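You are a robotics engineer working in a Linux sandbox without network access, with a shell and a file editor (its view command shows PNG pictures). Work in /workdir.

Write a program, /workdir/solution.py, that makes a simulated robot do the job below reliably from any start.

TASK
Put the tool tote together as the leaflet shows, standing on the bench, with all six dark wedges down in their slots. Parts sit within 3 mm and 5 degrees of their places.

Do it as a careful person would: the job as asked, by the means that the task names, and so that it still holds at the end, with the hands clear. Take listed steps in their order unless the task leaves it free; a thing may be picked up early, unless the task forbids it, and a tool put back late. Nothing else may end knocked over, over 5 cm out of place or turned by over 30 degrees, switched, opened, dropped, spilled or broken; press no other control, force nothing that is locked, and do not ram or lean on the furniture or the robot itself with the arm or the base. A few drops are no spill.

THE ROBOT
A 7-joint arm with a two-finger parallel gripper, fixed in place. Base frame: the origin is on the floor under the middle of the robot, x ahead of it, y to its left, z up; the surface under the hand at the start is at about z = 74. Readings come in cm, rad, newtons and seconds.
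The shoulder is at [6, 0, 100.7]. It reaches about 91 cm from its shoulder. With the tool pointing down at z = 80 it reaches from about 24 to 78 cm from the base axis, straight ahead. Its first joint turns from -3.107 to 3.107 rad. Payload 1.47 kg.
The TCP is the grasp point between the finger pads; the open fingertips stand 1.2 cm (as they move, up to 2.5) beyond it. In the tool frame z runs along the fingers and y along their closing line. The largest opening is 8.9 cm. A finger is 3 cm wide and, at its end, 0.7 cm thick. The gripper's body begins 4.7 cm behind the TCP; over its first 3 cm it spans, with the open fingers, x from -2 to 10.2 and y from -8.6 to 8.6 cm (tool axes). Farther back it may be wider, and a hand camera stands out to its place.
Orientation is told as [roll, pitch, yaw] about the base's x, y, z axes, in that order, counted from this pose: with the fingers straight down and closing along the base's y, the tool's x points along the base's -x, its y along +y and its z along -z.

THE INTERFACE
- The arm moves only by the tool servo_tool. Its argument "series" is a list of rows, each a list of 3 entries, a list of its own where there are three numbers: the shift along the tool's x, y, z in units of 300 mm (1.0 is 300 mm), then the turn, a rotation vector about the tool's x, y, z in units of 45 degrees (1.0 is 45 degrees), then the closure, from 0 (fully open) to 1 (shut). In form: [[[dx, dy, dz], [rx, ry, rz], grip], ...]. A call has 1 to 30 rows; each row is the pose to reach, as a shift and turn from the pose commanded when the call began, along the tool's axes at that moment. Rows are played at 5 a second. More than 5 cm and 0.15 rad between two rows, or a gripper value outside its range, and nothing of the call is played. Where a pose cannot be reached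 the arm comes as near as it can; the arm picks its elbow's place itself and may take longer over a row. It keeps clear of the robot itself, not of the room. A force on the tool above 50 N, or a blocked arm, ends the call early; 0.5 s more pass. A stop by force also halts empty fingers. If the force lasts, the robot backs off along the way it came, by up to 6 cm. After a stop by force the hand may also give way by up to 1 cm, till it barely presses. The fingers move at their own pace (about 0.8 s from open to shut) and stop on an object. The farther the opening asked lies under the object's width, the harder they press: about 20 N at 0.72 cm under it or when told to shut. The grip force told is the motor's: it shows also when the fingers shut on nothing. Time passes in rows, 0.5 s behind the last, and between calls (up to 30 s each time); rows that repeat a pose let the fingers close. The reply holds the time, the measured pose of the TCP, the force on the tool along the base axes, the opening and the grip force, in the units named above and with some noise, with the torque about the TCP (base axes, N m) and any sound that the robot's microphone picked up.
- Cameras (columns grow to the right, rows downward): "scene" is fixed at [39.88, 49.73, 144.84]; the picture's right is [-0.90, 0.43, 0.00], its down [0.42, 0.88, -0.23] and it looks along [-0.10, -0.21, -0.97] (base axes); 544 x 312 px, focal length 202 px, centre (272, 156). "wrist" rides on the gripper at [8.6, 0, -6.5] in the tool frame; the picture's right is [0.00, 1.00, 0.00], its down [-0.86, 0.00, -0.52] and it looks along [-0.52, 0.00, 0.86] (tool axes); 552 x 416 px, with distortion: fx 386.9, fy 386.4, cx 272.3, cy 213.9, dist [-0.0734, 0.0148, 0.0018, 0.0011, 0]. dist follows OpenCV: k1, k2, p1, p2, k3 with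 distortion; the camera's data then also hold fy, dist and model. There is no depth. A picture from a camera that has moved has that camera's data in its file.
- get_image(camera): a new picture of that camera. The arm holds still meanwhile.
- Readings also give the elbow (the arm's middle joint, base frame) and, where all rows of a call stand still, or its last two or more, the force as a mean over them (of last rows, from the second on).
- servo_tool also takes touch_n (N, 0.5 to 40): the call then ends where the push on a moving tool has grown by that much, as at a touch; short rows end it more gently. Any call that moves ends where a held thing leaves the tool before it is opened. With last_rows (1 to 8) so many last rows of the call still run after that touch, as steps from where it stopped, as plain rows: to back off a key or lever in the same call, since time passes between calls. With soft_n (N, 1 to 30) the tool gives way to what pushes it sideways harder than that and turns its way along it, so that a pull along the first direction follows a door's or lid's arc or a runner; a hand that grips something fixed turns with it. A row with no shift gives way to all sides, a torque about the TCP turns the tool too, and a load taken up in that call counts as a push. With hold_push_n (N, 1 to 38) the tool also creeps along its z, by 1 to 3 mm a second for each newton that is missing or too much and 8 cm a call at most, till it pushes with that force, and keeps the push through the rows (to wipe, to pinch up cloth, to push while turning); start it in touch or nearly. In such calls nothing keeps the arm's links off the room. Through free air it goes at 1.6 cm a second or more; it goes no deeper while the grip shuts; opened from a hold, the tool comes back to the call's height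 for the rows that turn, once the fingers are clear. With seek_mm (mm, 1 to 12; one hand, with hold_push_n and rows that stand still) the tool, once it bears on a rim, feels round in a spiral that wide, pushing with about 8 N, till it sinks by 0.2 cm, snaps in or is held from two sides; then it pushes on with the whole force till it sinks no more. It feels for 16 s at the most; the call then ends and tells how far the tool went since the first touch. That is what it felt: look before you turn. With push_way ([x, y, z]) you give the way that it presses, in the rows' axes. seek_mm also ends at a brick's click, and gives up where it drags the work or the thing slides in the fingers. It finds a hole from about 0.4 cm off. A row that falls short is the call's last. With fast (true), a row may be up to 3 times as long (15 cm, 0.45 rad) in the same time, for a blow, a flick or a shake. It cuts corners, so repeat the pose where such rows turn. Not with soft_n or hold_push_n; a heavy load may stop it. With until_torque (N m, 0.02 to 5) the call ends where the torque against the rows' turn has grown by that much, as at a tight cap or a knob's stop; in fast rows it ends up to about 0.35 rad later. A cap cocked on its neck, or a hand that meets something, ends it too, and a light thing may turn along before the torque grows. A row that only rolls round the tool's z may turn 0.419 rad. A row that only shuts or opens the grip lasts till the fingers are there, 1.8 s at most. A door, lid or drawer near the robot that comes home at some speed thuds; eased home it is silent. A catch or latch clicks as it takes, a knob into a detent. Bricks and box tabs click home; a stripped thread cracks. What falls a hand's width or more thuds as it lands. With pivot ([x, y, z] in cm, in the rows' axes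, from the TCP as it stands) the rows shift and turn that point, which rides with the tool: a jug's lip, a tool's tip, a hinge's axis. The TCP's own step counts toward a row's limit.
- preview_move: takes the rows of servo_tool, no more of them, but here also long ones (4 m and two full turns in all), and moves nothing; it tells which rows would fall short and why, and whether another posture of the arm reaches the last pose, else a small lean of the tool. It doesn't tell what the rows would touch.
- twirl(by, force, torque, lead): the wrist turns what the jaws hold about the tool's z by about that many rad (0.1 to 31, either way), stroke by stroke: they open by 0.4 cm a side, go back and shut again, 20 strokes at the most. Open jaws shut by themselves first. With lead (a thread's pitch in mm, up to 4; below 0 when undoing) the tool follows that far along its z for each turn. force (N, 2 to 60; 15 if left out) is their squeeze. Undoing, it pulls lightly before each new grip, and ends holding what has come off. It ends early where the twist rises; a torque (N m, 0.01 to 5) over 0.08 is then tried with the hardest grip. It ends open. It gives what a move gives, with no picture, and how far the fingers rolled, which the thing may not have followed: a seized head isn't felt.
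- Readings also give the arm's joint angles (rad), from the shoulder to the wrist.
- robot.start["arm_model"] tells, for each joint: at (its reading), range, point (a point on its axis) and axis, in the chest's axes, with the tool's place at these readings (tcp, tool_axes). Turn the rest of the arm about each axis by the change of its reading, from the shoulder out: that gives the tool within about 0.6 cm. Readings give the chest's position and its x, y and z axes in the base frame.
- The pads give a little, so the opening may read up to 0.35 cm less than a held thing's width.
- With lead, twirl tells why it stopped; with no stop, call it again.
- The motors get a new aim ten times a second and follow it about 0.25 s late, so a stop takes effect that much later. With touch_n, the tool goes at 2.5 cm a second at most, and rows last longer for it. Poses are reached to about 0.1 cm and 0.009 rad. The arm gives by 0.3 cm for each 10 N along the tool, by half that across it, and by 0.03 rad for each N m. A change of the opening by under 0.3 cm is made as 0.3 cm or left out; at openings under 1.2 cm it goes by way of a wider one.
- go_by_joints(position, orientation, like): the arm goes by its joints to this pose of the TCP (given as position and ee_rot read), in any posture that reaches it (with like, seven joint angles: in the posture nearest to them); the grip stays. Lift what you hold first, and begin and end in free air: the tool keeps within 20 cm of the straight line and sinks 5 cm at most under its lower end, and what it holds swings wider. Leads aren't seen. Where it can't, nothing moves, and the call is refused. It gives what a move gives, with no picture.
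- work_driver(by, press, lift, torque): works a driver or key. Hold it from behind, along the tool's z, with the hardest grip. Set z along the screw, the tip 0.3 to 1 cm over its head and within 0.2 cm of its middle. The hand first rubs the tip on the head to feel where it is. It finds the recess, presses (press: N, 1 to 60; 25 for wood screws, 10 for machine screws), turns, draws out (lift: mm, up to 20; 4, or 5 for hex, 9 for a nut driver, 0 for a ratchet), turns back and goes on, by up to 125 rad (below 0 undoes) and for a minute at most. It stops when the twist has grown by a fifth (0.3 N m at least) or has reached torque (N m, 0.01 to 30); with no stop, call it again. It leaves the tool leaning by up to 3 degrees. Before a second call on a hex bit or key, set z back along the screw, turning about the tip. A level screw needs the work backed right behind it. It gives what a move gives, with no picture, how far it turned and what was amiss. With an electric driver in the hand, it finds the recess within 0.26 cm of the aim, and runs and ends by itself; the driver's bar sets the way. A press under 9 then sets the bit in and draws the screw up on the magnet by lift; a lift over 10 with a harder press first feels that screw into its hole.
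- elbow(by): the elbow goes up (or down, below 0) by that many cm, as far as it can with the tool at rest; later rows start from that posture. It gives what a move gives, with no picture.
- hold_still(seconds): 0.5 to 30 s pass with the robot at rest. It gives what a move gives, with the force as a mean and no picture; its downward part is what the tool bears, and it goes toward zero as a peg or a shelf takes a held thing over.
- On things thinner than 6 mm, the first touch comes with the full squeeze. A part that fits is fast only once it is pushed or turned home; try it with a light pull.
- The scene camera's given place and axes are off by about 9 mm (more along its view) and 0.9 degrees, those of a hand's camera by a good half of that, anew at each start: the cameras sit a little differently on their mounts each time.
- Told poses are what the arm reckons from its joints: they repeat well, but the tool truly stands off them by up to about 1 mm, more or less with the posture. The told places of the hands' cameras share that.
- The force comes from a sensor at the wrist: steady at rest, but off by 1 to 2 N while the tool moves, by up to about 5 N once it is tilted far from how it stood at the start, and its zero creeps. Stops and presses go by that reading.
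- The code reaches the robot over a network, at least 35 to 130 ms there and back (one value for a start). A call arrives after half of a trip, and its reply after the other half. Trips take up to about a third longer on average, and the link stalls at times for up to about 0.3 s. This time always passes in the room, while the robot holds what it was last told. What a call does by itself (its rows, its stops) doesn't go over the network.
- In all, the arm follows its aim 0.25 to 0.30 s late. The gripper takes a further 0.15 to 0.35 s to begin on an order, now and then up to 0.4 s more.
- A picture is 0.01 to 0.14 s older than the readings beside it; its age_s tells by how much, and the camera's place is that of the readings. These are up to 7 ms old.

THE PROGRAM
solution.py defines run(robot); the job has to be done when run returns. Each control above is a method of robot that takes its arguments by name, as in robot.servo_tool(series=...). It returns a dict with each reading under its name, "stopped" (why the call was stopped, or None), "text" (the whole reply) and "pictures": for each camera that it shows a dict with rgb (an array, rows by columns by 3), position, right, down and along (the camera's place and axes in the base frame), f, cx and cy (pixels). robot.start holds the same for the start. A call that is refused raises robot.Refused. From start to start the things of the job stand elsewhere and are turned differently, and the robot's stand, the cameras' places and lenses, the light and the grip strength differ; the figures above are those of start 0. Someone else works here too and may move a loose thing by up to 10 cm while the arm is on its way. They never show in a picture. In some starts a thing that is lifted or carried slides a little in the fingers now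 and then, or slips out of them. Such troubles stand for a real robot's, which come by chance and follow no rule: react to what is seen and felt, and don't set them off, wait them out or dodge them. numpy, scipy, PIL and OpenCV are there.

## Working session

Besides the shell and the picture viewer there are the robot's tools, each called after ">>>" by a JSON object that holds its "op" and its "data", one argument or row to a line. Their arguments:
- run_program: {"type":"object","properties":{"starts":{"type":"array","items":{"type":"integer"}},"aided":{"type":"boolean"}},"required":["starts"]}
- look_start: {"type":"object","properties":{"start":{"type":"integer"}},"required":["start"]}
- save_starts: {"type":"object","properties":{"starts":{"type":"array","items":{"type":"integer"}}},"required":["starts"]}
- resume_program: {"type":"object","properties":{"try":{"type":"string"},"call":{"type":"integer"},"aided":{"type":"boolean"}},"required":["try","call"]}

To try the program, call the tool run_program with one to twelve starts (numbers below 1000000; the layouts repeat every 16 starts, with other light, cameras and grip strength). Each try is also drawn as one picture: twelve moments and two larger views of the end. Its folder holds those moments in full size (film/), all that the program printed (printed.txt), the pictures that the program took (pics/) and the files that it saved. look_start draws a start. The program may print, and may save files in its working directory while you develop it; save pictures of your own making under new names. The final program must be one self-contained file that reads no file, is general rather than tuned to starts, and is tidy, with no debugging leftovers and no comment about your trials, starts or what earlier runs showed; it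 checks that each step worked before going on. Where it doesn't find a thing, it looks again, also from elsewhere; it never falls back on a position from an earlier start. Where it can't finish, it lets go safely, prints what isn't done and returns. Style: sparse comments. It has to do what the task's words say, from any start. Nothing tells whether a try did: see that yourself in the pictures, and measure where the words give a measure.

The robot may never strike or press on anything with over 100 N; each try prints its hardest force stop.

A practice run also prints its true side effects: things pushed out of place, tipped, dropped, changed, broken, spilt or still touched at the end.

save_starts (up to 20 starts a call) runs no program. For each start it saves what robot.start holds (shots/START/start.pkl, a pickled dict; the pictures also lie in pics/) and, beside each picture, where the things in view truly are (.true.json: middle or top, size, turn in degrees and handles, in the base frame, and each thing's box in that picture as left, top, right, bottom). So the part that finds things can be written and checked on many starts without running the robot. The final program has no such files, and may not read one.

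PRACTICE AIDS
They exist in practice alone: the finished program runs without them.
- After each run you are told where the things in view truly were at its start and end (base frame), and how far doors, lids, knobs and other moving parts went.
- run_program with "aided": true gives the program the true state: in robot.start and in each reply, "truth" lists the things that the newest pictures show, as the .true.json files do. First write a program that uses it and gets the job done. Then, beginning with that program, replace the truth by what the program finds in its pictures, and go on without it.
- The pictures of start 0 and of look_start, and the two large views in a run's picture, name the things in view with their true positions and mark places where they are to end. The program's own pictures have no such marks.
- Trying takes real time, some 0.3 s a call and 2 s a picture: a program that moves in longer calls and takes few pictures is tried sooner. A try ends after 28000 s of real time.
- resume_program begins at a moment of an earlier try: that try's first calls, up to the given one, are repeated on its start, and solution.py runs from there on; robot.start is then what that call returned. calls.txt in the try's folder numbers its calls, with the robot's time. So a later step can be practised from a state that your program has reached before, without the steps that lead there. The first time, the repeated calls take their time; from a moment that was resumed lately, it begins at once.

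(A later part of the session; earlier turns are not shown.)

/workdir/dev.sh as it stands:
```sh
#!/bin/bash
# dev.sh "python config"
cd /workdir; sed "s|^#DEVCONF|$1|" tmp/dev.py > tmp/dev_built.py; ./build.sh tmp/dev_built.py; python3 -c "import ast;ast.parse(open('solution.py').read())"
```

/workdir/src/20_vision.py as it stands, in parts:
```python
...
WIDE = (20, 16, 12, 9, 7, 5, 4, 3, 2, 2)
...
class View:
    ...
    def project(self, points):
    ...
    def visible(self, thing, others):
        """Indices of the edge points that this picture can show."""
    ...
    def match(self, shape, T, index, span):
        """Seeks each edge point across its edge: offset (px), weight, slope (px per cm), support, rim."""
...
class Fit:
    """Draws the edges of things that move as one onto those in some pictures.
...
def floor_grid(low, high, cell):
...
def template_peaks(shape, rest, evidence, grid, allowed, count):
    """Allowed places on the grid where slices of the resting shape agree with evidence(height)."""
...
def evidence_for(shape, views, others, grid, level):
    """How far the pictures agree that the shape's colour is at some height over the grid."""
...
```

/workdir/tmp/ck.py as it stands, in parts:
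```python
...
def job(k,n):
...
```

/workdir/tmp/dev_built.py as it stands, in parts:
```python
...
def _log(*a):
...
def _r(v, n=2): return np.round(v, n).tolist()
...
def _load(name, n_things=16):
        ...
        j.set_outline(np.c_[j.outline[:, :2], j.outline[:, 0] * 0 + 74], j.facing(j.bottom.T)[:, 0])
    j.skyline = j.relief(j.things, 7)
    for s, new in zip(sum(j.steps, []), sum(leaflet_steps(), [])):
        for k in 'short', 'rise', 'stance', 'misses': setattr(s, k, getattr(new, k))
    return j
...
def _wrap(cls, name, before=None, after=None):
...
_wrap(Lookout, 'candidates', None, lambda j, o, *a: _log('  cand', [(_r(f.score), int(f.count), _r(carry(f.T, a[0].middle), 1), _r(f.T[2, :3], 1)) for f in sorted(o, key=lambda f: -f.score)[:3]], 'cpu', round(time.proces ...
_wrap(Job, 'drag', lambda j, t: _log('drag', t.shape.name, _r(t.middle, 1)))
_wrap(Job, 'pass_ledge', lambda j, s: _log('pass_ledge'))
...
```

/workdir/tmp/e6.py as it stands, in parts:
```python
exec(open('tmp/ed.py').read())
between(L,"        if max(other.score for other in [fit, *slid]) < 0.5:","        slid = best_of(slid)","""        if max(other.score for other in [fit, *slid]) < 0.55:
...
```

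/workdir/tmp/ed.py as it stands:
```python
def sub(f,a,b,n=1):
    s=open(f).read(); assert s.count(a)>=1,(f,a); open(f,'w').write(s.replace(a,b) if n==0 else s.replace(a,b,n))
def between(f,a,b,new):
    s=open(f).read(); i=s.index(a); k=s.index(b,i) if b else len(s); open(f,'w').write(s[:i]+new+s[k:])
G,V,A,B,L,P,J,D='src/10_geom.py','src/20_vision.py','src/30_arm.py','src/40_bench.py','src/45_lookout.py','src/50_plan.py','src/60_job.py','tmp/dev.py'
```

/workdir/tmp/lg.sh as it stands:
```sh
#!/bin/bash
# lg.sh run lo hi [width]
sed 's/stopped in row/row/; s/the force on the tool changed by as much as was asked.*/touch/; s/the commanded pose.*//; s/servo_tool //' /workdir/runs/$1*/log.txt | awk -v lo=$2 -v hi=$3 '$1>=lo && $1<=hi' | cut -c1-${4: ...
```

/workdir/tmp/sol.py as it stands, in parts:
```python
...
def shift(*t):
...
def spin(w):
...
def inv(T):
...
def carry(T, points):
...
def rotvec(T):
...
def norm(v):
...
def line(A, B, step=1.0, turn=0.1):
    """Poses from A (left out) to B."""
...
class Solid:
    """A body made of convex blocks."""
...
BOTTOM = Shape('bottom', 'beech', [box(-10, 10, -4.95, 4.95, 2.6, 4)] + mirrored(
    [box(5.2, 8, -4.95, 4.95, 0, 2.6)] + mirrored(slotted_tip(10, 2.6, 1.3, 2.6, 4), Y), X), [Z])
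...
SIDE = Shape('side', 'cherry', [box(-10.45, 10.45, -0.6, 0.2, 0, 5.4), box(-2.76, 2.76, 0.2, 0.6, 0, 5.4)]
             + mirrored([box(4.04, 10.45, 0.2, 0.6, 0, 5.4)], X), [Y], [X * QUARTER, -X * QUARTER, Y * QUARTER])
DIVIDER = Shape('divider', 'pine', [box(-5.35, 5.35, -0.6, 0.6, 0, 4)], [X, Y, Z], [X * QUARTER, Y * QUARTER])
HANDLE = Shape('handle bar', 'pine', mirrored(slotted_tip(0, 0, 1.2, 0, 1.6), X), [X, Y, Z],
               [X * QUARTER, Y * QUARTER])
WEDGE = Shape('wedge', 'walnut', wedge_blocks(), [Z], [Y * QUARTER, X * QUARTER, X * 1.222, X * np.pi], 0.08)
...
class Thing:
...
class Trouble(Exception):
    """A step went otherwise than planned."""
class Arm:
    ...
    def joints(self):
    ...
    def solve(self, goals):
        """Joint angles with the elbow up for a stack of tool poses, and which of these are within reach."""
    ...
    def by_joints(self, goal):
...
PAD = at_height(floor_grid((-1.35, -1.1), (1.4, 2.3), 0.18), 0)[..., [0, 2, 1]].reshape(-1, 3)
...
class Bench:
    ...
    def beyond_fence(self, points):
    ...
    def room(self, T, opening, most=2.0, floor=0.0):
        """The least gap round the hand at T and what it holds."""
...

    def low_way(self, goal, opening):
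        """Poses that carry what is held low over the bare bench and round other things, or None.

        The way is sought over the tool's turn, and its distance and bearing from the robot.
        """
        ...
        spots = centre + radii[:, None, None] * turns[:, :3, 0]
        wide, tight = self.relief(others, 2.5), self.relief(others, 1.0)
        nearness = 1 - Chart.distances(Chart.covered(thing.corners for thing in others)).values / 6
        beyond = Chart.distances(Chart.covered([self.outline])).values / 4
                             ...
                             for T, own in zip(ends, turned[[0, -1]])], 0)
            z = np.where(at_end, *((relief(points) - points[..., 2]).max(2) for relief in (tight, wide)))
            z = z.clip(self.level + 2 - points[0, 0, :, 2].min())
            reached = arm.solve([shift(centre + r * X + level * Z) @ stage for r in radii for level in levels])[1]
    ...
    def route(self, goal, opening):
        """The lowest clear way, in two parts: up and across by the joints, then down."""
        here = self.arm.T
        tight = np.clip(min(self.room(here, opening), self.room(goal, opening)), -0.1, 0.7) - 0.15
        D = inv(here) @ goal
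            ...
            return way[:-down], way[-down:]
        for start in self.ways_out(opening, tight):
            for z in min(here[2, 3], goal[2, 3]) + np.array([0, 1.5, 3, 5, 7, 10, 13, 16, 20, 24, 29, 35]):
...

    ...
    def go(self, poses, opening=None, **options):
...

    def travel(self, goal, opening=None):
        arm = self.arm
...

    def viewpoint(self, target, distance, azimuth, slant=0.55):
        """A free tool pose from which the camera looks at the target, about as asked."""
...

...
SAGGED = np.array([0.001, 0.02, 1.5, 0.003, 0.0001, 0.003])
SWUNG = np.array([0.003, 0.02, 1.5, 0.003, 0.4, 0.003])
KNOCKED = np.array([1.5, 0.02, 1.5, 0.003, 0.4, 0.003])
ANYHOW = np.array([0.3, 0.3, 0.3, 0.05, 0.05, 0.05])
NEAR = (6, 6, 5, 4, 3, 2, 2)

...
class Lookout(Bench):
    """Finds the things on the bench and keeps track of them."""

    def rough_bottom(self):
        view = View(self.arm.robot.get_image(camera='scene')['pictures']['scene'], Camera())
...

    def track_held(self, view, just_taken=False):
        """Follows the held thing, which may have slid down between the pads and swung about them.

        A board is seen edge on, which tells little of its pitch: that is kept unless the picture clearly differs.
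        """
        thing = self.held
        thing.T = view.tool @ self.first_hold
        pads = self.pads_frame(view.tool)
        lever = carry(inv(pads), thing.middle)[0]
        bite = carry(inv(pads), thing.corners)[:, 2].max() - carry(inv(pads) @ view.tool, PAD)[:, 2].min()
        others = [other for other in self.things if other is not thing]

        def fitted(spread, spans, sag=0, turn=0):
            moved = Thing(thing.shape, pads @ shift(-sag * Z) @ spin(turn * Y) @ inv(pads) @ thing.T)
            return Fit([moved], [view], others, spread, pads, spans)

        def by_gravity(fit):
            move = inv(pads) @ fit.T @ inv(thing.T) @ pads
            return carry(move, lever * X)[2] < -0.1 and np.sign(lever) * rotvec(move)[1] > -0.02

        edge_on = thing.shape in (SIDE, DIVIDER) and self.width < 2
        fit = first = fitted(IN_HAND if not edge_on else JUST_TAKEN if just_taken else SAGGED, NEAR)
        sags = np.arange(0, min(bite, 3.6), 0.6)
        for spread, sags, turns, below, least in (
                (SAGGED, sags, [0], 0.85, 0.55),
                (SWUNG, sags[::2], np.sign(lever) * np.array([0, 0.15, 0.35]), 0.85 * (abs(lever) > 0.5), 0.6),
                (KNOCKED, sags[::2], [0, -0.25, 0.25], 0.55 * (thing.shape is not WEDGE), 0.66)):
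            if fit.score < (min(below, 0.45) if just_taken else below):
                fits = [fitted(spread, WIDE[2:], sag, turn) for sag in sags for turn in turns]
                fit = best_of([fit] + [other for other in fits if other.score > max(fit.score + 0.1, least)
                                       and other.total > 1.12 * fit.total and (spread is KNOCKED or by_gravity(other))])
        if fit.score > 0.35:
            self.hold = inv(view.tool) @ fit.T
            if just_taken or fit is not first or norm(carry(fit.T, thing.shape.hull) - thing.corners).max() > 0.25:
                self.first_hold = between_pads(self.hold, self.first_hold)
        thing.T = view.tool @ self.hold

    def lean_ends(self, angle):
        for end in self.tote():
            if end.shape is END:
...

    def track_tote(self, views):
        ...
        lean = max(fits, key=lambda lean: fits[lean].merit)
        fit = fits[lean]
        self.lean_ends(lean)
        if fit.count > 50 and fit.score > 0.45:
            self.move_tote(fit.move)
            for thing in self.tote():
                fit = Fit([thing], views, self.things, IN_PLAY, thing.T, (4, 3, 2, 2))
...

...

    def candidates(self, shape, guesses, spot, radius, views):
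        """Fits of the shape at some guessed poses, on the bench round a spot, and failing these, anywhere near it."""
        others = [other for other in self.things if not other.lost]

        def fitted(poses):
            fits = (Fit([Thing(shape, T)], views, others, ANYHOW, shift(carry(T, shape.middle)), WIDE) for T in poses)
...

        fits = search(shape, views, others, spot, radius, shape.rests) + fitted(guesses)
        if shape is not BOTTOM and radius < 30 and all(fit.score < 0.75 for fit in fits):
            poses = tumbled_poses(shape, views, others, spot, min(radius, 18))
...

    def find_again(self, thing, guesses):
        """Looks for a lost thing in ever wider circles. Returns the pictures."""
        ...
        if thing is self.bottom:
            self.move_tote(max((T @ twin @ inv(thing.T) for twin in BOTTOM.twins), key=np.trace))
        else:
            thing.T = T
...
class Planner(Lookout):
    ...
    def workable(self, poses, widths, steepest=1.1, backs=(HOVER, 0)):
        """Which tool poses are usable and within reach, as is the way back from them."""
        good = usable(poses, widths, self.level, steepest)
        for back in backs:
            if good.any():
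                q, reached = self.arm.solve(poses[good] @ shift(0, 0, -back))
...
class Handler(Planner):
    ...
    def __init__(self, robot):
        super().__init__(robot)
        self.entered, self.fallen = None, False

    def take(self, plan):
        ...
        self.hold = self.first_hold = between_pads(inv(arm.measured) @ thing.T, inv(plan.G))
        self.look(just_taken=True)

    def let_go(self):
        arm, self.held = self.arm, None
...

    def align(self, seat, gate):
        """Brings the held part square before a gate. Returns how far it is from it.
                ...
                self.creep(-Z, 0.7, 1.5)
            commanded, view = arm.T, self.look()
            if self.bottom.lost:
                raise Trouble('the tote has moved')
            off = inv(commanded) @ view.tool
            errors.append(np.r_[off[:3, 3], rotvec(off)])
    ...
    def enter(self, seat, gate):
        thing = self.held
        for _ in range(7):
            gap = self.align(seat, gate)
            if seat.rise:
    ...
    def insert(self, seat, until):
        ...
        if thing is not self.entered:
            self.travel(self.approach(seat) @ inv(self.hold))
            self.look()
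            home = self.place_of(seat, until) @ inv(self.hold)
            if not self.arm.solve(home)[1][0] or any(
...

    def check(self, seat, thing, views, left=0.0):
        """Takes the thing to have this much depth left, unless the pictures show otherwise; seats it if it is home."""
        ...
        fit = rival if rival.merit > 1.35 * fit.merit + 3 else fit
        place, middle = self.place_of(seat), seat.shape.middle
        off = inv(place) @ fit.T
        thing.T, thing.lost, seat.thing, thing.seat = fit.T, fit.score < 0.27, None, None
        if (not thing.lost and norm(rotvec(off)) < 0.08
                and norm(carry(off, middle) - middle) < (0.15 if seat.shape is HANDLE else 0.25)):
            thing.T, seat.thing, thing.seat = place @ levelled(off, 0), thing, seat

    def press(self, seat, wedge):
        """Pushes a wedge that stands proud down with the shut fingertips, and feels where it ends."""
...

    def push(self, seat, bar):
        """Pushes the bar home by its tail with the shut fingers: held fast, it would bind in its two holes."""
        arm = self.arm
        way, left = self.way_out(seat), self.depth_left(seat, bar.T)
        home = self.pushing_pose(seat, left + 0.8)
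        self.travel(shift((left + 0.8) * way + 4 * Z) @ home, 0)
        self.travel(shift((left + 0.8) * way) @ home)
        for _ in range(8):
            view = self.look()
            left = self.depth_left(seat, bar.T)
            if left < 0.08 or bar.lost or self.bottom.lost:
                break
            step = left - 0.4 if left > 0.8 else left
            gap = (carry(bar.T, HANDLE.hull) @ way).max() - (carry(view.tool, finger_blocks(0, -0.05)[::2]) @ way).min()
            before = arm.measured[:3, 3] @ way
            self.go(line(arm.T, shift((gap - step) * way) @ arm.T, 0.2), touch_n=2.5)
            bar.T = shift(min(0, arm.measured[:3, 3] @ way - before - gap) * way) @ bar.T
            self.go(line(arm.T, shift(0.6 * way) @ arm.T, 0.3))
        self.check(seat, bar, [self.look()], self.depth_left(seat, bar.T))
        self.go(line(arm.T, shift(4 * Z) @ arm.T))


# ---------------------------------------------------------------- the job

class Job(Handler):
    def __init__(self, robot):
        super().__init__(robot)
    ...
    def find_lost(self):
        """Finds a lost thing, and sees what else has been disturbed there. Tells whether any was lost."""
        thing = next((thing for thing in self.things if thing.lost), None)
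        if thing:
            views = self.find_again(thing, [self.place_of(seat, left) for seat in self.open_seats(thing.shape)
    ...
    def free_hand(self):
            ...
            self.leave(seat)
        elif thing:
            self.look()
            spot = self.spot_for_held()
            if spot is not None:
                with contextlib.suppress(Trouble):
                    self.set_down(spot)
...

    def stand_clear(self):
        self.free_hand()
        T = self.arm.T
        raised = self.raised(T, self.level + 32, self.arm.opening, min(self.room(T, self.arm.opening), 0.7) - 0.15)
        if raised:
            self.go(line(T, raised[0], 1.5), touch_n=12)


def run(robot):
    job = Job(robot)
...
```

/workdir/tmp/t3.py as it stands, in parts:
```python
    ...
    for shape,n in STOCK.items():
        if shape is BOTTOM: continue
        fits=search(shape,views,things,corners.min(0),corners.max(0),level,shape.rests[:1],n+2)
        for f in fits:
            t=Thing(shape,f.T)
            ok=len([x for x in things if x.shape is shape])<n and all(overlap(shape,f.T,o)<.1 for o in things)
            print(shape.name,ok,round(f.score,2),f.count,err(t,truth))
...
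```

```bash
cd /workdir; cat > tmp/e1.py <<'E'
exec(open('tmp/ed.py').read())
# carrying
sub(B,'''    def low_way(self, goal, opening):
        """Poses that carry what is held low over the bare bench and round other things, or None.

        The way is sought over the tool's turn, and its distance and bearing from the robot.''','''    def low_way(self, goal, opening, headway):
        """Poses that carry what is held low over the bare bench, and round other things or this high over them; or None.

        The way is sought over the tool's turn, and its distance and bearing from the robot.''')
sub(B,'''            z = np.where(at_end, *((relief(points) - points[..., 2]).max(2) for relief in (tight, wide)))
''','''            carried = np.arange(points.shape[2]) < len(thing)
            z = np.where(at_end, *((relief(points) - points[..., 2] + carried * max(0, headway - margin)).max(2)
                                   for margin, relief in reliefs.items()))
''')
sub(B,"        wide, tight = self.relief(others, 2.5), self.relief(others, 1.0)\n","        reliefs = {margin: self.relief(others, margin) for margin in (1.0, 2.5)}\n")
between(B,"        tight = np.clip(min(self.room(here, opening)","        for start in self.ways_out",'''        tight = min(self.room(here, opening), max(self.room(goal, opening), -0.1), 0.7) - 0.15
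        off = goal[:3, 3] - here[:3, 3]
        if (norm(off) < 5 or norm(off[:2]) < 2) and norm(rotvec(inv(here) @ goal)) < 0.3:
            if all(self.room(T, opening, 0.7) > tight for T in line(here, goal)):
                return [], line(here, goal)
        for headway in (2.5 if self.held.shape is WEDGE else 4.0, 1.0) if self.held else ():
            way = self.low_way(goal, opening, headway)
            if way and self.arm.solve(way)[1].all() and all(self.room(T, opening, 0.7) > tight for T in way):
                down = 1 + sum(1 for _ in itertools.takewhile(lambda T: norm((T - goal)[:2, 3]) < 0.3, way[-2::-1]))
                return way[:-down], way[-down:]
''')
between(B,"    def travel(self","    def viewpoint",'''    def travel(self, goal, opening=None, descend=True):
        arm = self.arm
        if not self.held and abs(arm.joints[2]) > 0.35 and self.room(arm.T, arm.opening, 4) > 3.5:
            arm.by_joints(arm.T)
        across, down = self.route(goal, max(arm.opening, opening or 0))
        if self.floor:
            across, down = across + down, []
        if not self.go(across, opening) or not self.go(down if descend else [], opening, touch_n=12):
            self.go(line(arm.T, shift(2 * Z) @ arm.T))
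            raise Trouble('stopped on the way')
        if norm((arm.measured - arm.T)[:3, 3]) > 0.2:
            arm.T = arm.measured

    def rise(self, z):
        """Goes about straight up to this height, if the way is clear."""
        T, opening = self.arm.T, self.arm.opening
        raised = self.raised(T, z, opening, min(self.room(T, opening), 0.7) - 0.15)
        if raised:
            self.go(line(T, raised[0], 1.5), touch_n=12)

''')
between(J,"    def stand_clear(self):","def run(robot)",'''    def stand_clear(self):
        self.free_hand()
        self.rise(self.level + 32)


''')
# the tote
sub(L,'''        fit = fits[lean]
        self.lean_ends(lean)
        if fit.count > 50 and fit.score > 0.45:
''','''        fit = fits[lean]
        self.lean_ends(lean)
        self.tote_seen = fit.count > 50 and fit.score > 0.45
        if self.tote_seen:
''')
sub(L,'''    """Finds the things on the bench and keeps track of them."""
''','''    """Finds the things on the bench and keeps track of them."""
    tote_seen = False
''')
sub(L,'''    def candidates(self, shape, guesses, spot, radius, views):''','''    def tote_candidates(self, spot, radius, views):
        """Fits of the tote as far as it is built, standing within radius of a spot."""
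        bottom, tote = self.bottom, self.tote()
        others = [other for other in self.things if other not in tote and not other.lost]
        body = Solid(np.concatenate([carry(inv(bottom.T) @ part.T, part.shape.blocks) for part in tote]))
        body.twins = BOTTOM.twins[:1]
        grid = floor_grid(spot[:2] - radius - 20, spot[:2] + radius + 20, 0.5)
        woods = [evidence_for(shape, views, others, grid, self.level) for shape in {part.shape for part in tote} - {SIDE, HANDLE}]
        peaks = template_peaks(body, np.eye(4), lambda z: np.minimum(1, sum(wood(z) for wood in woods)), grid,
                               norm(grid - spot[:2]) < radius, 4)
        moves = [max((shift(self.level * Z) @ T @ twin @ inv(bottom.T) for twin in BOTTOM.twins), key=np.trace) for _, T in peaks]
        return [Fit([Thing(part.shape, move @ part.T) for part in tote], views, others, spans=WIDE[:4] + WIDE)
                for move in moves]

    def candidates(self, shape, guesses, spot, radius, views):''')
sub(L,'''        others = [other for other in self.things if not other.lost]

        def fitted(poses):''','''        if shape is BOTTOM:
            return self.tote_candidates(spot, radius, views)
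        others = [other for other in self.things if not other.lost]

        def fitted(poses):''')
sub(L,"if shape is not BOTTOM and radius < 30 and","if radius < 30 and")
sub(L,"            self.move_tote(max((T @ twin @ inv(thing.T) for twin in BOTTOM.twins), key=np.trace))\n","            self.move_tote(T @ inv(thing.T))\n")
sub(L,'''    def find_again(self, thing, guesses):''','''    def find_tote_from_above(self):
        """With something in the hand, only a look from higher up is to be had."""
        self.rise(self.arm.T[2, 3] + 12)
        fit = best_of(self.tote_candidates(self.bottom.middle, 15, [self.look()]))
        if fit.score > 0.55 and fit.count > 80:
            self.move_tote(fit.T @ inv(self.bottom.T))
            self.bottom.lost = False

    def find_again(self, thing, guesses):''')
sub(J,'''        elif thing:
            self.look()
            spot''','''        elif thing:
            self.look()
            if self.bottom.lost:
                self.find_tote_from_above()
            spot''')
sub(J,"        thing = next((thing for thing in self.things if thing.lost), None)\n","        thing = next((thing for thing in [self.bottom, *self.things] if thing.lost), None)\n")
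# boards that slid
sub(J,'''            commanded, view = arm.T, self.look()
            if self.bottom.lost:
                raise Trouble('the tote has moved')
''','''            commanded, view = arm.T, self.look()
            self.bottom.lost |= not self.tote_seen
            self.confirm(seat)
''')
sub(J,'''    def align(self, seat, gate):''','''    def confirm(self, seat):
        """Makes sure that the last look showed nothing against going on with the held part."""
        thing = self.held
        slid = seat.rise and norm(carry(self.hold, thing.shape.hull) - carry(self.taken_hold, thing.shape.hull)).max() > 0.3
        if slid and self.depth_left(seat, thing.T) < seat.start + seat.rise:
            self.withdraw(seat, seat.start + seat.rise)
        if self.bottom.lost or slid:
            raise Trouble(f'the {thing.shape.name} has slid in the fingers' if slid else 'the tote has moved')

    def align(self, seat, gate):''')
sub(J,'''        self.look(just_taken=True)
''','''        self.look(just_taken=True)
        self.taken_hold = self.hold
''')
sub(J,"        self.entered, self.fallen = None, False","        self.entered, self.fallen, self.taken_hold = None, False, None")
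sub(J,'''            self.travel(self.approach(seat) @ inv(self.hold))
            self.look()
''','''            for descend in False, True:
                self.travel(self.approach(seat) @ inv(self.hold), descend=descend)
                self.look()
                self.confirm(seat)
''')
sub(J,'''        for _ in range(7):
            gap = self.align''','''        for _ in range(4 if seat.rise else 7):
            gap = self.align''')
# the bar
sub(J,'''        place, middle = self.place_of(seat), seat.shape.middle
        off = inv(place) @ fit.T
        thing.T, thing.lost, seat.thing, thing.seat = fit.T, fit.score < 0.27, None, None
''','''        thing.T, thing.lost, seat.thing, thing.seat = fit.T, fit.score < 0.27, None, None
        if seat.shape is HANDLE and abs(self.depth_left(seat, fit.T)) < seat.gates[1] - 0.2 and self.astray(seat, fit.T) < 0.8:
            thing.T = self.along_holes(seat, thing, views)
        place, middle = self.place_of(seat), seat.shape.middle
        off = inv(place) @ thing.T
''')
sub(J,'''    def check(self, seat, thing, views, left=0.0):''','''    def along_holes(self, seat, bar, views):
        """The pose of a bar that lies in both holes: only the few edges across it tell how far in it is."""
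        left, place = self.depth_left(seat, bar.T), self.place_of(seat)
        others = [other for other in self.things if other is not bar]

        def support(offset):
            T, good = shift((left + offset) * self.way_out(seat)) @ place, [np.zeros(10)]
            for view in views:
                index = view.visible(Thing(HANDLE, T), others)
                index = index[np.abs(HANDLE.along[index, 0]) < 0.5]
                good += [view.match(HANDLE, T, index, 2)[3]] if len(index) else []
            return np.concatenate(good).mean() - 0.06 * abs(offset)

        return self.place_of(seat, left + max(np.arange(-30, 31) * 0.05, key=support))

    def check(self, seat, thing, views, left=0.0):''')
between(J,"    def push(self, seat, bar):","# ---------------------------------------------------------------- the job",'''    def push(self, seat, bar):
        """Pushes the bar home by its tail with the shut fingers: held fast, it would bind in its two holes.

        The fingers may touch it some way before their outline does; each stroke narrows down by how much.
        """
        arm, left, early = self.arm, self.depth_left(seat, bar.T), 0.9
        home = inv(self.place_of(seat)) @ self.pushing_pose(seat, left + 1.5)
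        self.travel(shift(4 * Z) @ self.place_of(seat, left + 1.5) @ home, 0)
        self.travel(self.place_of(seat, left + 1.5) @ home)
        reached = np.inf
        for _ in range(10):
            expected = max(0, min(left, reached - early))
            bar.T = self.place_of(seat, expected)
            self.check(seat, bar, [self.look()], expected)
            left = self.depth_left(seat, bar.T)
            if left < 0.08 or bar.lost or self.bottom.lost:
                break
            seat.thing = bar.seat = None
            early = min(early, reached - left)
            self.go(line(arm.T, self.place_of(seat, early) @ home, 0.2), touch_n=2.5)
            reached = self.depth_left(seat, arm.measured @ inv(home))
            self.go(line(arm.T, shift(0.6 * self.way_out(seat)) @ arm.T, 0.3))
        self.go(line(arm.T, shift(4 * Z) @ arm.T))


''')
# rack
sub(P,'''        good = usable(poses, widths, self.level, steepest)
''','''        good = usable(poses, widths, self.level, steepest)
        good &= self.beyond_fence(poses[:, :3, 3] - 55 * poses[:, :3, 2]) < 4  # the elbow swings out where the hand leans
''')
sub(D,"    j.skyline = j.relief(j.things, 7)\n","    j.skyline = j.relief(j.things, 7)\n    if not hasattr(j, 'taken_hold'): j.taken_hold = j.hold\n")
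sub(D,"_wrap(Job, 'drag',","_wrap(Job, 'find_tote_from_above', None, lambda j, o: _log('from above', not j.bottom.lost, _r(j.bottom.T[:3, 3])))\n_wrap(Job, 'drag',")
E
python3 tmp/e1.py; cat tmp/o1.txt tmp/o2.txt
```

```text
212 140 wedg  0.72/74 new [-0.05, 0.25, -0.0] old [-0.39, 0.56, 0.02] 0.84/71
212 403 side  0.83/81 new [0.01, 0.01, -0.0] old [-0.1, -0.29, -0.05] 0.86/82
212 413 side  0.87/91 new [-0.06, 0.06, -0.09] old [-0.06, 0.08, -0.09] 0.82/91
212 663 side  0.89/94 new [0.06, 0.12, -0.08] old [-0.01, 0.21, -0.06] 0.83/92
212 757 side  0.92/139 new [0.04, 0.04, 0.1] old [-0.08, -0.03, 0.07] 0.78/136
212 761 side  0.91/143 new [0.03, 0.07, 0.23] old [2.07, -0.39, 0.24] 0.58/150
212 798 side  0.82/151 new [0.01, 0.71, -0.0] old [-0.25, 0.26, -0.07] 0.83/147
212 853 side  0.92/145 new [0.05, 0.23, 0.2] old [0.03, 0.18, 0.19] 0.83/144
212 859 side  0.78/123 new [1.28, 2.59, 0.19] old [1.41, 2.59, 0.19] 0.79/123
212 904 side  0.83/103 new [0.08, 0.22, -0.07] old [-0.02, 0.33, -0.05] 0.75/99
212 998 side  0.87/104 new [0.08, 0.77, -0.07] old [0.03, 0.7, -0.08] 0.83/104
212 1274 divi  0.59/94 new [-0.03, 1.31, -0.0] old [-0.02, 1.54, 0.08] 0.55/101
212 1278 divi  0.78/96 new [-0.22, 1.5, 0.07] old [-0.22, 1.47, 0.04] 0.74/96
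212 1340 divi  0.79/94 new [-0.23, 1.18, 0.07] old [-0.24, 1.31, 0.09] 0.72/94
212 1344 divi  0.86/94 new [-0.25, 0.98, 0.07] old [-0.21, 1.23, 0.13] 0.84/121
212 1348 divi  0.76/122 new [-0.3, 0.68, 0.07] old [-0.12, 1.19, 0.23] 0.79/122
212 1369 divi  0.81/130 new [-0.02, -0.01, -0.0] old [-0.17, -0.19, -0.04] 0.84/97
212 1416 divi  0.78/123 new [-0.02, 2.97, -0.0] old [0.08, 3.62, 0.15] 0.56/122
212 1418 divi  0.67/151 new [-0.02, 2.93, -0.0] old [-0.07, 3.11, -0.05] 0.65/149
0*_start212 looks 227 t 0.31
216 269 wedg  0.31/46 new [-0.08, -0.01, 0.0] old [1.45, 0.0, -0.51] 0.52/63
216 338 wedg  0.55/63 new [-0.04, -0.0, -0.0] old [1.26, -0.44, -0.4] 0.63/66
216 394 wedg  0.43/64 new [0.02, 0.01, -0.0] old [1.2, -0.44, -0.3] 0.54/63
216 401 wedg  0.41/48 new [-0.01, 0.01, -0.0] old [1.7, 0.02, -0.8] 0.59/59
216 453 wedg  0.54/45 new [0.01, 0.0, 0.0] old [0.75, -0.29, -0.13] 0.60/66
216 459 wedg  0.12/75 new [0.02, 0.01, 0.0] old [1.06, -0.35, -0.43] 0.57/63
0*_start216 looks 56 t 0.25
217 212 wedg  0.48/17 new [-0.04, -0.02, -0.0] old [0.89, 0.02, -0.16] 0.60/63
217 218 wedg  0.73/57 new [-0.07, -0.03, -0.0] old [-0.2, 0.03, 0.02] 0.71/57
217 251 wedg  0.47/24 new [-0.05, -0.01, -0.0] old [0.98, 0.25, -0.38] 0.62/67
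217 253 wedg  0.66/31 new [-0.06, -0.02, -0.0] old [0.05, -0.12, -0.02] 0.64/31
217 354 wedg  0.39/45 new [-0.04, -0.01, -0.0] old [0.73, 0.39, -0.3] 0.68/56
217 452 side  0.84/149 new [0.0, 0.6, -0.0] old [-0.01, 0.24, -0.06] 0.84/148
0*_start217 looks 112 t 0.31
218 224 wedg  0.84/89 new [0.04, 0.29, -0.01] old [-0.01, 0.09, 0.12] 0.71/90
218 296 wedg  0.52/56 new [-0.07, -0.05, 0.0] old [0.25, -0.34, -0.02] 0.56/49
218 350 wedg  0.52/76 new [0.02, -0.03, 0.0] old [1.44, 0.06, -0.5] 0.70/74
218 582 side  0.67/190 new [-0.19, 0.33, -0.0] old [-0.19, -0.03, -0.0] 0.85/152
218 749 divi  0.87/97 new [-0.02, 0.29, 0.0] old [-0.01, 0.33, 0.01] 0.82/97
218 801 hand  0.66/85 new [-0.14, -0.1, 0.01] old [-0.05, 0.04, 0.06] 0.73/89
218 803 hand  0.76/83 new [-0.04, 0.06, 0.07] old [-0.05, 0.05, 0.06] 0.74/83
```

```bash
cd /workdir; for r in "650 663" "785 798" "890 904" "985 998"; do tmp/lg.sh 025_start212 $r 125 | grep -v "creep\|check" | tail -7; echo; done; tail -n +21 tmp/o1.txt; tail -n +23 tmp/o2.txt
```

```text
 653 take side [27.5, 54.6, 76.7] G [-1.3, 0.0, 4.85] tilt 0.0 w 1.2 goal 0.0
 655 look  tote 0.79/80 [43.94, 37.57, 73.95]  
 658 look held 0.80/85 d[0.05, -0.02, -0.05] r[-0.0, -0.007, 0.002] tote 0.84/29 [43.94, 37.57, 73.96]  
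 658   opening 1.19
 658   route low 52 2 top 13.6
 663 look held 0.83/92 d[0.1, -0.02, 0.17] r[0.0, -0.063, -0.001] left 10.62 miss [[-3.7, -4.3, -5.8], [-3.4, -1.6, 5.9]] rot
 663 align 9.85 7

 788 take side [25.0, 48.1, 76.6] G [1.3, 0.0, 4.85] tilt 0.0 w 1.2 goal 0.0
 790 look  tote 0.27/22 [45.75, 35.65, 73.96]  
 793 look held 0.81/128 d[-0.01, -0.01, -0.02] r[0.0, 0.001, -0.001] tote 0.00/0 [45.75, 35.65, 73.96]  
 793   opening 1.19
 793   route low 53 1 top 13.9
 798 look held 0.83/147 d[-0.16, 0.01, 0.25] r[-0.0, -0.069, -0.001] left 10.67 miss [[3.1, -5.1, 7.6], [3.7, -5.5, -7.4]] ro
 798 align 9.85 0

 893 take side [26.1, 53.0, 76.7] G [-1.3, 0.0, 5.35] tilt 0.0 w 1.2 goal 0.0
 896 look  tote 0.82/97 [45.72, 35.52, 73.95]  
 899 look held 0.82/93 d[0.15, -0.01, 0.0] r[0.0, 0.002, 0.004] tote 0.56/8 [45.72, 35.52, 73.96]  
 899   opening 1.19
 899   route low 56 2 top 13.6
 904 look held 0.75/99 d[0.19, -0.03, 0.35] r[0.0, -0.048, -0.0] left 10.58 miss [[-3.2, -4.3, -5.6], [-2.9, -5.4, 5.7]] rot 
 904 align 9.85 0

 995 look held 0.80/99 d[0.22, -0.02, 0.35] r[-0.0, -0.049, 0.001] left 9.21 miss [[1.6, -1.1, -4.7], [1.8, 0.2, 4.8]] rot [-
 995 withdraw
 996 align 9.85 3
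 998 look held 0.83/104 d[0.28, -0.02, 0.72] r[0.001, -0.076, 0.001] left 10.23 miss [[-3.0, -1.7, -8.4], [-2.3, -1.3, 8.6]] 

214 427 side  0.82/172 new [0.0, 1.84, 0.0] old [-0.73, 1.78, -0.01] 0.71/169
214 428 side  0.81/172 new [0.0, 1.84, 0.0] old [0.43, 1.81, -0.01] 0.89/175
214 601 divi  0.71/88 new [0.71, 2.77, -0.05] old [0.62, 2.49, -0.13] 0.63/78
214 603 divi  0.88/118 new [0.85, 3.09, -0.05] old [0.86, 3.01, -0.03] 0.86/120
214 608 divi  0.05/118 new [0.85, 3.09, -0.05] old [1.91, 0.25, -0.3] 0.59/118
0*_start214 looks 81 t 0.23
215 79 wedg  0.60/70 new [-0.12, 0.33, 0.0] old [-1.1, 1.04, 0.28] 0.74/71
```

```bash
cd /workdir; tmp/lg.sh 025_start214 410 428 150 | grep "take\|held\|route"; tmp/lg.sh 025_start217 435 500 150 | grep "take\|held\|route\|creep" | head -14; tmp/lg.sh 025_start212 1262 1280 150 | grep "take\|held\|route"; tmp/lg.sh 025_start215 68 90 150 | grep "take\|held\|route\|set"; tail -n +27 tmp/o1.txt; tail -n +23 tmp/o2.txt;  grep -h "take side" runs/02[45]*/log.txt | grep "goal 0.0" | awk '{print $8,$9,$10,$12}' | sort | uniq -c
```

```text
 415 take side [38.9, -29.5, 76.5] G [-1.3, 0.0, 4.85] tilt 0.0 w 1.2 goal 0.0
 422 look held 0.83/148 d[-0.02, -0.01, -0.0] r[-0.001, 0.0, 0.001] tote 0.00/0 [47.17, 5.59, 73.87]  
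 422   route low 60 2 top 14.5
 427 look held 0.71/169 d[-0.76, -0.01, 1.8] r[-0.0, -0.01, 0.002] left 9.02 miss [[7.6, 2.6, 1.1], [7.6, 4.1, -1.1]] rot [0.0, -0.011, -0.007] tote 0
 428 look held 0.89/175 d[0.4, -0.01, 1.83] r[-0.0, -0.008, 0.002] left 8.99 miss [[-4.8, 2.6, 0.8], [-4.8, 4.3, -0.8]] rot [0.001, -0.007, -0.008] to
 428   route low 62 4 top 14.7
 438   creep False steps 3 of 1.3 F [0.2, 0.2, 0.7, 2.4]
 441 take side [54.0, -39.4, 76.6] G [-1.3, 0.0, 5.35] tilt 0.0 w 1.2 goal 0.0
 447 look held 0.77/138 d[-0.03, -0.03, -0.07] r[-0.001, 0.001, 0.002] tote 0.00/0 [54.07, -11.61, 73.9]  
 447   route low 52 3 top 14.4
 452 look held 0.84/148 d[0.05, -0.01, 0.19] r[-0.001, -0.062, 0.001] left 10.57 miss [[2.1, 6.4, 6.6], [2.6, 4.4, -6.5]] rot [0.0, -0.063, 0.01] tote
 454 look held 0.84/148 d[0.06, -0.01, 0.18] r[-0.002, -0.062, 0.001] left 10.57 miss [[-1.4, -0.8, -5.2], [-1.1, -0.4, 5.2]] rot [-0.003, 0.05, -0.00
 456 look held 0.85/148 d[0.06, -0.01, 0.19] r[-0.002, -0.062, 0.001] left 10.64 miss [[-1.7, 0.3, -5.1], [-1.4, 0.6, 5.1]] rot [0.004, 0.049, -0.002]
 458 look held 0.84/149 d[0.06, -0.01, 0.19] r[-0.002, -0.062, 0.001] left 10.65 miss [[-1.2, 0.2, -4.7], [-0.9, -0.8, 4.7]] rot [0.005, 0.045, 0.004]
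 460 look held 0.84/148 d[0.06, -0.01, 0.19] r[-0.002, -0.062, 0.001] left 10.64 miss [[-1.0, -0.4, -4.9], [-0.8, -1.2, 5.0]] rot [-0.003, 0.047, 0.00
 462 look held 0.84/149 d[0.06, -0.01, 0.19] r[-0.002, -0.062, 0.001] left 10.63 miss [[-1.7, 0.2, -5.0], [-1.4, 0.1, 5.1]] rot [-0.0, 0.048, 0.0] tot
 472   creep True steps 9 of 0.88 F [-0.4, -0.4, -0.4, -0.5, -0.5, -0.5, -0.4, -0.5, -0.5, -0.4]
 476   creep True steps 3 of 0.3 F [-0.3, -0.2, -0.3, -0.3]
 486   creep True steps 9 of 0.9 F [-0.6, -0.6, -0.7, -0.6, -0.6, -0.6, -0.6, -0.5, -0.5, -0.4]
 488 look held 0.85/149 d[0.06, -0.01, 0.19] r[-0.002, -0.062, 0.001] left 9.37 miss [[-0.1, 0.2, -0.5], [-0.1, -0.4, 0.5]] rot [0.002, 0.005, 0.003] 
1262 take divider [54.9, 10.9, 75.9] G [-0.0, 0.0, 2.85] tilt 0.0 w 1.2 goal 0.0
1269 look held 0.73/130 d[0.1, 0.01, -0.08] r[-0.001, 0.001, 0.001] tote 0.00/0 [45.43, 35.59, 73.96]  
1269   route low 52 1 top 10.5
1274 look held 0.55/101 d[-0.04, -0.0, 1.49] r[0.0, 0.081, -0.001] left 3.58 miss [[6.4, -3.8, -4.8], [6.1, -3.4, 4.9]] rot [-0.091, -0.005, -0.002] t
1276 look held 0.65/101 d[-0.05, -0.0, 1.49] r[-0.001, 0.08, 0.0] left 4.29 miss [[-0.1, -2.7, -2.3], [1.9, -2.6, 2.3]] rot [-0.043, 0.007, 0.019] tot
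1278 look held 0.74/96 d[-0.19, -0.0, 1.42] r[-0.0, 0.04, 0.001] left 4.46 miss [[0.2, 2.5, -0.7], [0.4, 2.5, 0.7]] rot [-0.013, -0.005, 0.002] tote 0
1280 look held 0.67/96 d[-0.19, -0.0, 1.42] r[-0.001, 0.039, 0.001] left 4.32 miss [[-0.3, 0.0, -2.8], [-0.4, 0.2, 2.8]] rot [-0.052, -0.0, -0.001] to
  69 take wedge [46.9, 30.6, 76.0] G [0.6, 0.0, 4.35] tilt 0.0 w 2.4 goal [56.0, 11.0, 73.9]
  76 look held 0.84/71 d[-0.03, -0.0, -0.06] r[-0.0, 0.002, 0.0] tote 0.85/136 [49.32, 42.35, 73.9]  
  76 set_down
  76   route low 21 3 top 2.5
  79 look held 0.74/71 d[-1.42, -0.01, 1.07] r[0.001, 0.28, 0.0] tote 0.00/0 [49.32, 42.35, 73.93]  
215 79 wedg  0.60/70 new [-0.12, 0.33, 0.0] old [-1.1, 1.04, 0.28] 0.74/71
215 184 end  0.64/265 new [0.07, -0.06, 0.01] old [0.12, -0.41, 0.0] 0.70/268
215 350 wedg  0.44/48 new [-0.1, -0.06, -0.0] old [0.57, -0.52, -0.05] 0.62/61
215 389 wedg  0.44/40 new [-0.15, -0.07, 0.0] old [1.57, -0.95, -0.36] 0.64/64
0*_start215 looks 63 t 0.32
     26 [-1.3, 0.0, 4.85] 0.0
      1 [-1.3, 0.0, 4.85] 0.03
      3 [-1.3, 0.0, 5.35] 0.0
     13 [1.3, 0.0, 4.85] 0.0
      1 [1.3, 0.0, 4.85] 0.01
```

```bash
cd /workdir; cat > tmp/Lr.py <<'E'
# raw crops: Lr.py x0 x1 y0 y1 run:n ...
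exec(open('tmp/ck.py').read())
x0,x1,y0,y1=map(int,sys.argv[1:5]); ims=[]
for a in sys.argv[5:]:
    r,n=a.split(':'); r='0*_start'+r; n=int(n); j=job(r,n); v=view(r,n,j); k=3
    im=cv2.resize((255*(v.image[y0:y1,x0:x1,::-1]/255)**0.7).astype(np.uint8),None,fx=k,fy=k,interpolation=cv2.INTER_CUBIC)
    if j.held:
        t=j.held
        for p in ((v.project(carry(t.T,t.shape.edges[v.visible(t,j.things)]))[0]-[x0,y0]+.5)*k).round().astype(int): cv2.circle(im,tuple(p),1,(255,0,255),-1)
    ims.append(im)
cv2.imwrite('tmp/v.png',np.hstack(ims))
E
tmp/lg.sh 025_start212 130 141 120 | grep "take\|held"; OMP_NUM_THREADS=1 python3 tmp/Lr.py 210 340 170 340 215:76 215:79 212:$(tmp/lg.sh 025_start212 130 139 120 | grep held | awk '{print $1}' | head -1) 212:140
```

```text
 136 look held 0.77/69 d[-0.08, -0.01, -0.03] r[0.0, -0.004, -0.001] tote 0.02/16 [44.25, 38.03, 73.96]  
 140 look held 0.84/71 d[-0.46, -0.0, 0.53] r[0.001, 0.016, -0.0] tote 0.00/0 [44.25, 38.03, 73.96]  
```

View /workdir/tmp/v.png

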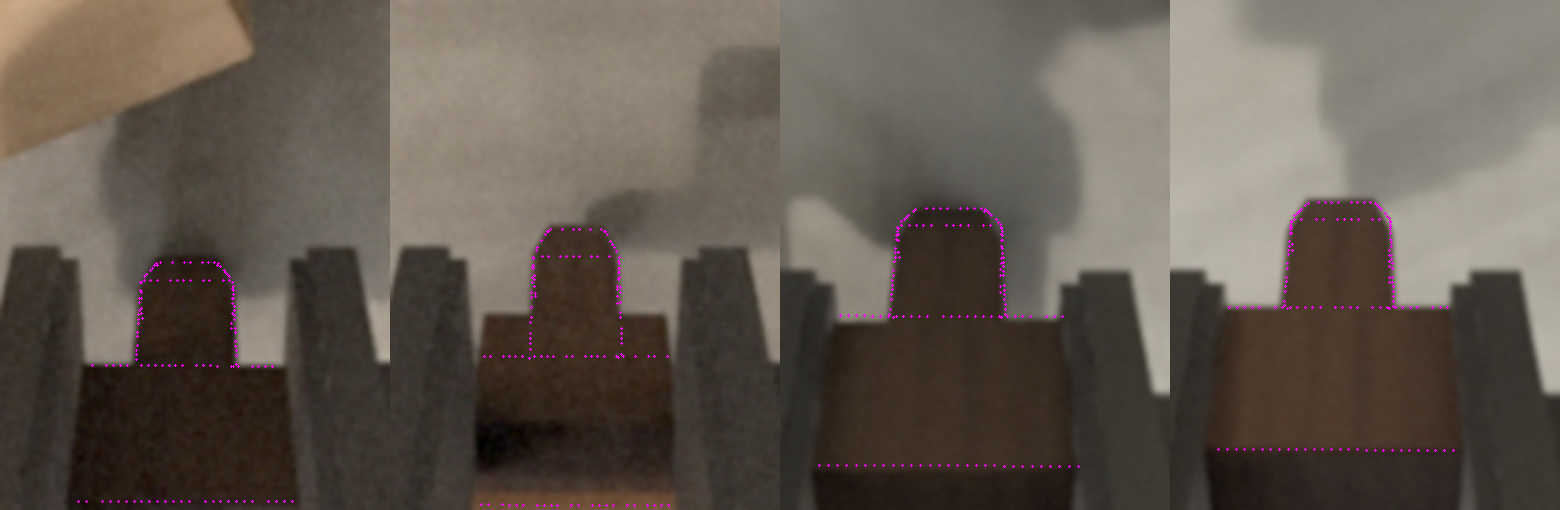

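```bash
cd /workdir; pkill -f a8.py; tail -n +32 tmp/o1.txt; tail -n +23 tmp/o2.txt; cat > tmp/e1.py <<'E'
exec(open('tmp/ed.py').read())
sub(L,"SWUNG = np.array([0.003, 0.02, 1.5, 0.003, 0.4, 0.003])\n","SWUNG = np.array([0.001, 0.02, 0.001, 0.003, 0.4, 0.003])\n")
between(L,"    def track_held(","    def lean_ends",'''    def track_held(self, view, just_taken=False):
        """Follows the held thing. Its weight may draw it down between the pads, and swing it if it is held off centre.

        A board is seen edge on, which tells little of its pitch: so it is taken to move in this way only.
        """
        thing, others = self.held, [other for other in self.things if other is not self.held]
        thing.T = view.tool @ self.first_hold
        pads = self.pads_frame(view.tool)
        lever = carry(inv(pads), thing.middle)[0]
        bite = carry(inv(pads), thing.corners)[:, 2].max() - carry(inv(pads) @ view.tool, PAD)[:, 2].min()
        swings = abs(lever) > 0.4
        pivot = pads @ shift(-PAD_RADIUS ** 2 / lever * X) if swings else pads

        def fitted(spread, about, spans, move=np.eye(4)):
            return Fit([Thing(thing.shape, about @ move @ inv(about) @ thing.T)], [view], others, spread, about, spans)

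        def slid(sag, spans):
            move = spin(sag / carry(inv(pivot), thing.middle)[0] * Y) if swings else shift(-sag * Z)
            return fitted(SWUNG if swings else SAGGED, pivot, spans, move)

        if thing.shape in (SIDE, DIVIDER) and self.width < 2:
            fit = first = fitted(JUST_TAKEN, pads, NEAR) if just_taken else slid(0, NEAR)
        else:
            fit = first = fitted(IN_HAND, pads, NEAR)
        if fit.score < 0.85 and not just_taken:
            sunk = [slid(sag, WIDE[3:]) for sag in np.arange(0, min(bite, 3.6) + abs(lever) / 2, 0.45)]
            fit = best_of([fit] + [other for other in sunk if other.score > 0.5 and other.merit > 1.2 * fit.merit
                                   and carry(other.T, thing.shape.middle)[2] < thing.middle[2] - 0.1])
        if fit.score < 0.55 and thing.shape is not WEDGE:
            knocked = [fitted(KNOCKED, pads, WIDE[2:], shift(-sag * Z) @ spin(turn * Y))
                       for sag in np.arange(0, min(bite, 3.6), 1.2) for turn in (0, -0.25, 0.25)]
            fit = best_of([fit] + [other for other in knocked if other.score > 0.66 and other.merit > 1.3 * fit.merit])
        if fit.score > 0.35:
            self.hold = inv(view.tool) @ fit.T
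            if just_taken or fit is not first or norm(carry(fit.T, thing.shape.hull) - thing.corners).max() > 0.25:
                self.first_hold = between_pads(self.hold, self.first_hold)
        thing.T = view.tool @ self.hold

''')
sub(L,"NEAR = (6,","PAD_RADIUS = 2.1  # how far out the pads' friction acts against a turn\nNEAR = (6,")
sub(J,"thing.shape.hull)).max() > 0.3\n","thing.shape.hull)).max() > 1.3\n")
E
python3 tmp/e1.py; ./dev.sh "MAX_TROUBLE=7"; export OMP_NUM_THREADS=1; python3 tmp/a8.py -v 025_start215 76 79;  python3 tmp/a8.py -v 025_start212 136 140; python3 tmp/a8.py -v 025_start212 398 415;  python3 tmp/a8.py -v 025_start212 658 665;  python3 tmp/a8.py -v 025_start212 793 800; python3 tmp/a8.py -v 025_start217 447 456; python3 tmp/a8.py -v 025_start214 422 428;  python3 tmp/a8.py -v 024_start208 160 175
```

```text
208 169 end  0.69/241 new [-0.7, 2.87, 0.0] old [0.07, -0.02, 0.0] 0.29/260
0*_start208 looks 16 t 0.29
207 310 wedg  0.64/83 new [-0.01, 0.18, 0.0] old [-0.2, 0.32, -0.0] 0.72/86
207 399 side  0.91/148 new [0.02, 0.32, -0.0] old [0.05, 0.07, -0.04] 0.92/148
207 476 divi  0.93/128 new [-0.1, 0.45, 0.0] old [-0.04, 0.41, -0.01] 0.92/128
207 803 wedg  0.85/113 new [0.09, 0.06, 0.0] old [0.14, -0.26, -0.17] 0.84/125
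0*_start207 looks 116 t 0.23
205 426 side  0.10/117 new [-0.01, -0.11, 0.0] old [1.85, -1.28, 0.4] 0.69/77
0*_start213 looks 105 t 0.26
200 599 hand  0.06/98 new [0.03, -0.06, 0.0] old [0.18, -0.72, 0.05] 0.60/99
200 601 hand  0.71/124 new [0.2, -0.76, 0.01] old [0.21, -0.66, 0.04] 0.57/114
0*_start200 looks 93 t 0.21
215 76 wedg F 0.86/71 new [-0.12, -0.06, 0.0] old [-0.12, -0.06, 0.0] 0.84/71
215 79 wedg  0.60/70 new [-0.12, 0.33, 0.0] old [-1.1, 1.04, 0.28] 0.74/71
025_start215 looks 2 t 0.20
212 136 wedg F 0.82/68 new [-0.05, -0.0, -0.0] old [-0.05, -0.0, -0.0] 0.77/69
212 140 wedg  0.72/74 new [-0.05, 0.25, -0.0] old [-0.39, 0.56, 0.02] 0.84/71
025_start212 looks 2 t 0.21
212 398 side F 0.86/81 new [0.01, -0.0, -0.0] old [-0.0, 0.0, -0.0] 0.68/81
212 403 side  0.82/81 new [0.01, 0.0, -0.0] old [-0.1, -0.29, -0.05] 0.86/82
212 405 side  0.84/81 new [0.01, 0.0, -0.0] old [-0.1, -0.3, -0.05] 0.86/82
212 407 side  0.83/81 new [0.01, 0.0, -0.0] old [-0.1, -0.3, -0.05] 0.86/82
212 409 side  0.83/81 new [0.01, 0.0, -0.0] old [-0.1, -0.3, -0.05] 0.86/82
212 411 side  0.83/81 new [0.01, 0.0, -0.0] old [-0.1, -0.3, -0.05] 0.86/82
212 413 side  0.83/89 new [-0.04, 0.19, -0.06] old [-0.06, 0.08, -0.09] 0.82/91
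212 415 side  0.86/91 new [-0.05, 0.24, -0.07] old [-0.06, 0.08, -0.09] 0.82/91
025_start212 looks 8 t 0.36
212 658 side F 0.84/84 new [0.02, 0.0, -0.0] old [0.02, -0.0, -0.0] 0.80/85
212 663 side  0.85/92 new [-0.03, 0.2, -0.06] old [-0.01, 0.21, -0.06] 0.83/92
212 665 side  0.84/93 new [-0.03, 0.22, -0.07] old [-0.01, 0.21, -0.06] 0.79/92
025_start212 looks 3 t 0.25
212 793 side F 0.91/128 new [0.01, -0.0, -0.0] old [0.01, -0.02, -0.0] 0.81/128
212 798 side  0.89/150 new [-0.05, 0.26, -0.07] old [-0.25, 0.26, -0.07] 0.83/147
212 800 side  0.90/150 new [-0.05, 0.25, -0.07] old [-0.25, 0.25, -0.07] 0.85/147
025_start212 looks 3 t 0.18
217 447 side F 0.88/137 new [0.0, -0.0, 0.0] old [0.01, -0.02, -0.0] 0.77/138
217 452 side  0.91/146 new [-0.04, 0.23, -0.07] old [-0.01, 0.24, -0.06] 0.84/148
217 454 side  0.90/146 new [-0.03, 0.22, -0.06] old [-0.01, 0.24, -0.06] 0.84/148
217 456 side  0.91/146 new [-0.03, 0.22, -0.06] old [-0.01, 0.24, -0.06] 0.85/148
025_start217 looks 4 t 0.18
214 422 side F 0.90/148 new [0.0, -0.0, 0.0] old [0.03, -0.02, 0.0] 0.83/148
214 427 side  0.93/178 new [0.54, 1.85, -0.0] old [-0.73, 1.78, -0.01] 0.71/169
214 428 side  0.93/177 new [0.54, 1.85, -0.0] old [0.43, 1.81, -0.01] 0.89/175
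025_start214 looks 3 t 0.36
208 164 end F 0.87/260 new [0.06, -0.01, 0.0] old [0.07, -0.02, 0.0] 0.84/260
208 169 end  0.69/241 new [-0.7, 2.87, 0.0] old [0.07, -0.02, 0.0] 0.29/260
024_start208 looks 2 t 0.37
```

```bash
cd /workdir; cat > tmp/a9.py <<'E'
exec(open('tmp/ck.py').read())
for r,n0,n in ('025_start215',76,79),('024_start208',164,169):
    j0=job(r,n0); v0=view(r,n0,j0); j0.hold=j0.first_hold; j0.track_held(v0,True)
    j=job(r,n); v=view(r,n,j); j.hold=j.first_hold=j0.first_hold
    F=Fit
    class Fit2(F):
        def __init__(s,*a,**k):
            F.__init__(s,*a,**k); H=inv(v.tool)@s.T@inv(j0.first_hold)
            print('  %.2f/%d tot %.0f merit %.0f'%(s.score,s.count,s.total,s.merit),_r((H@shift(0,0,1.5))[:3,3]-1.5*Z),_r(rotvec(H)[1]))
    Fit=Fit2; j.track_held(v); Fit=F; print(_r(v.tool[:3,2]))
E
OMP_NUM_THREADS=1 python3 tmp/a9.py
```

```text
  0.26/66 tot 56 merit 14 [0.08, -0.0, 0.03] -0.0
  0.60/70 tot 64 merit 38 [0.0, -0.01, 0.4] 0.0
  0.61/71 tot 65 merit 39 [0.0, -0.01, 0.4] 0.0
  0.50/68 tot 55 merit 27 [0.0, -0.0, 1.17] 0.0
  0.50/68 tot 54 merit 27 [0.0, -0.0, 1.17] 0.0
  0.15/85 tot 19 merit 3 [0.0, -0.0, 2.3] 0.0
[-0.0, 0.0, -1.0]
  0.25/203 tot 175 merit 44 [-0.07, 0.04, -0.01] -0.0
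  0.69/241 tot 231 merit 159 [-0.76, 0.03, 2.88] -0.0
  0.69/241 tot 231 merit 159 [-0.76, 0.03, 2.89] -0.0
  0.69/241 tot 231 merit 159 [-0.76, 0.03, 2.89] -0.0
  0.68/240 tot 230 merit 157 [-0.76, 0.03, 2.89] -0.0
  0.66/239 tot 224 merit 148 [-0.71, 0.01, 2.68] -0.0
  0.66/239 tot 223 merit 148 [-0.71, 0.01, 2.68] -0.0
  0.66/239 tot 224 merit 148 [-0.71, 0.01, 2.68] -0.0
  0.66/239 tot 224 merit 149 [-0.71, 0.01, 2.68] -0.0
[0.21, 0.15, -0.97]
```

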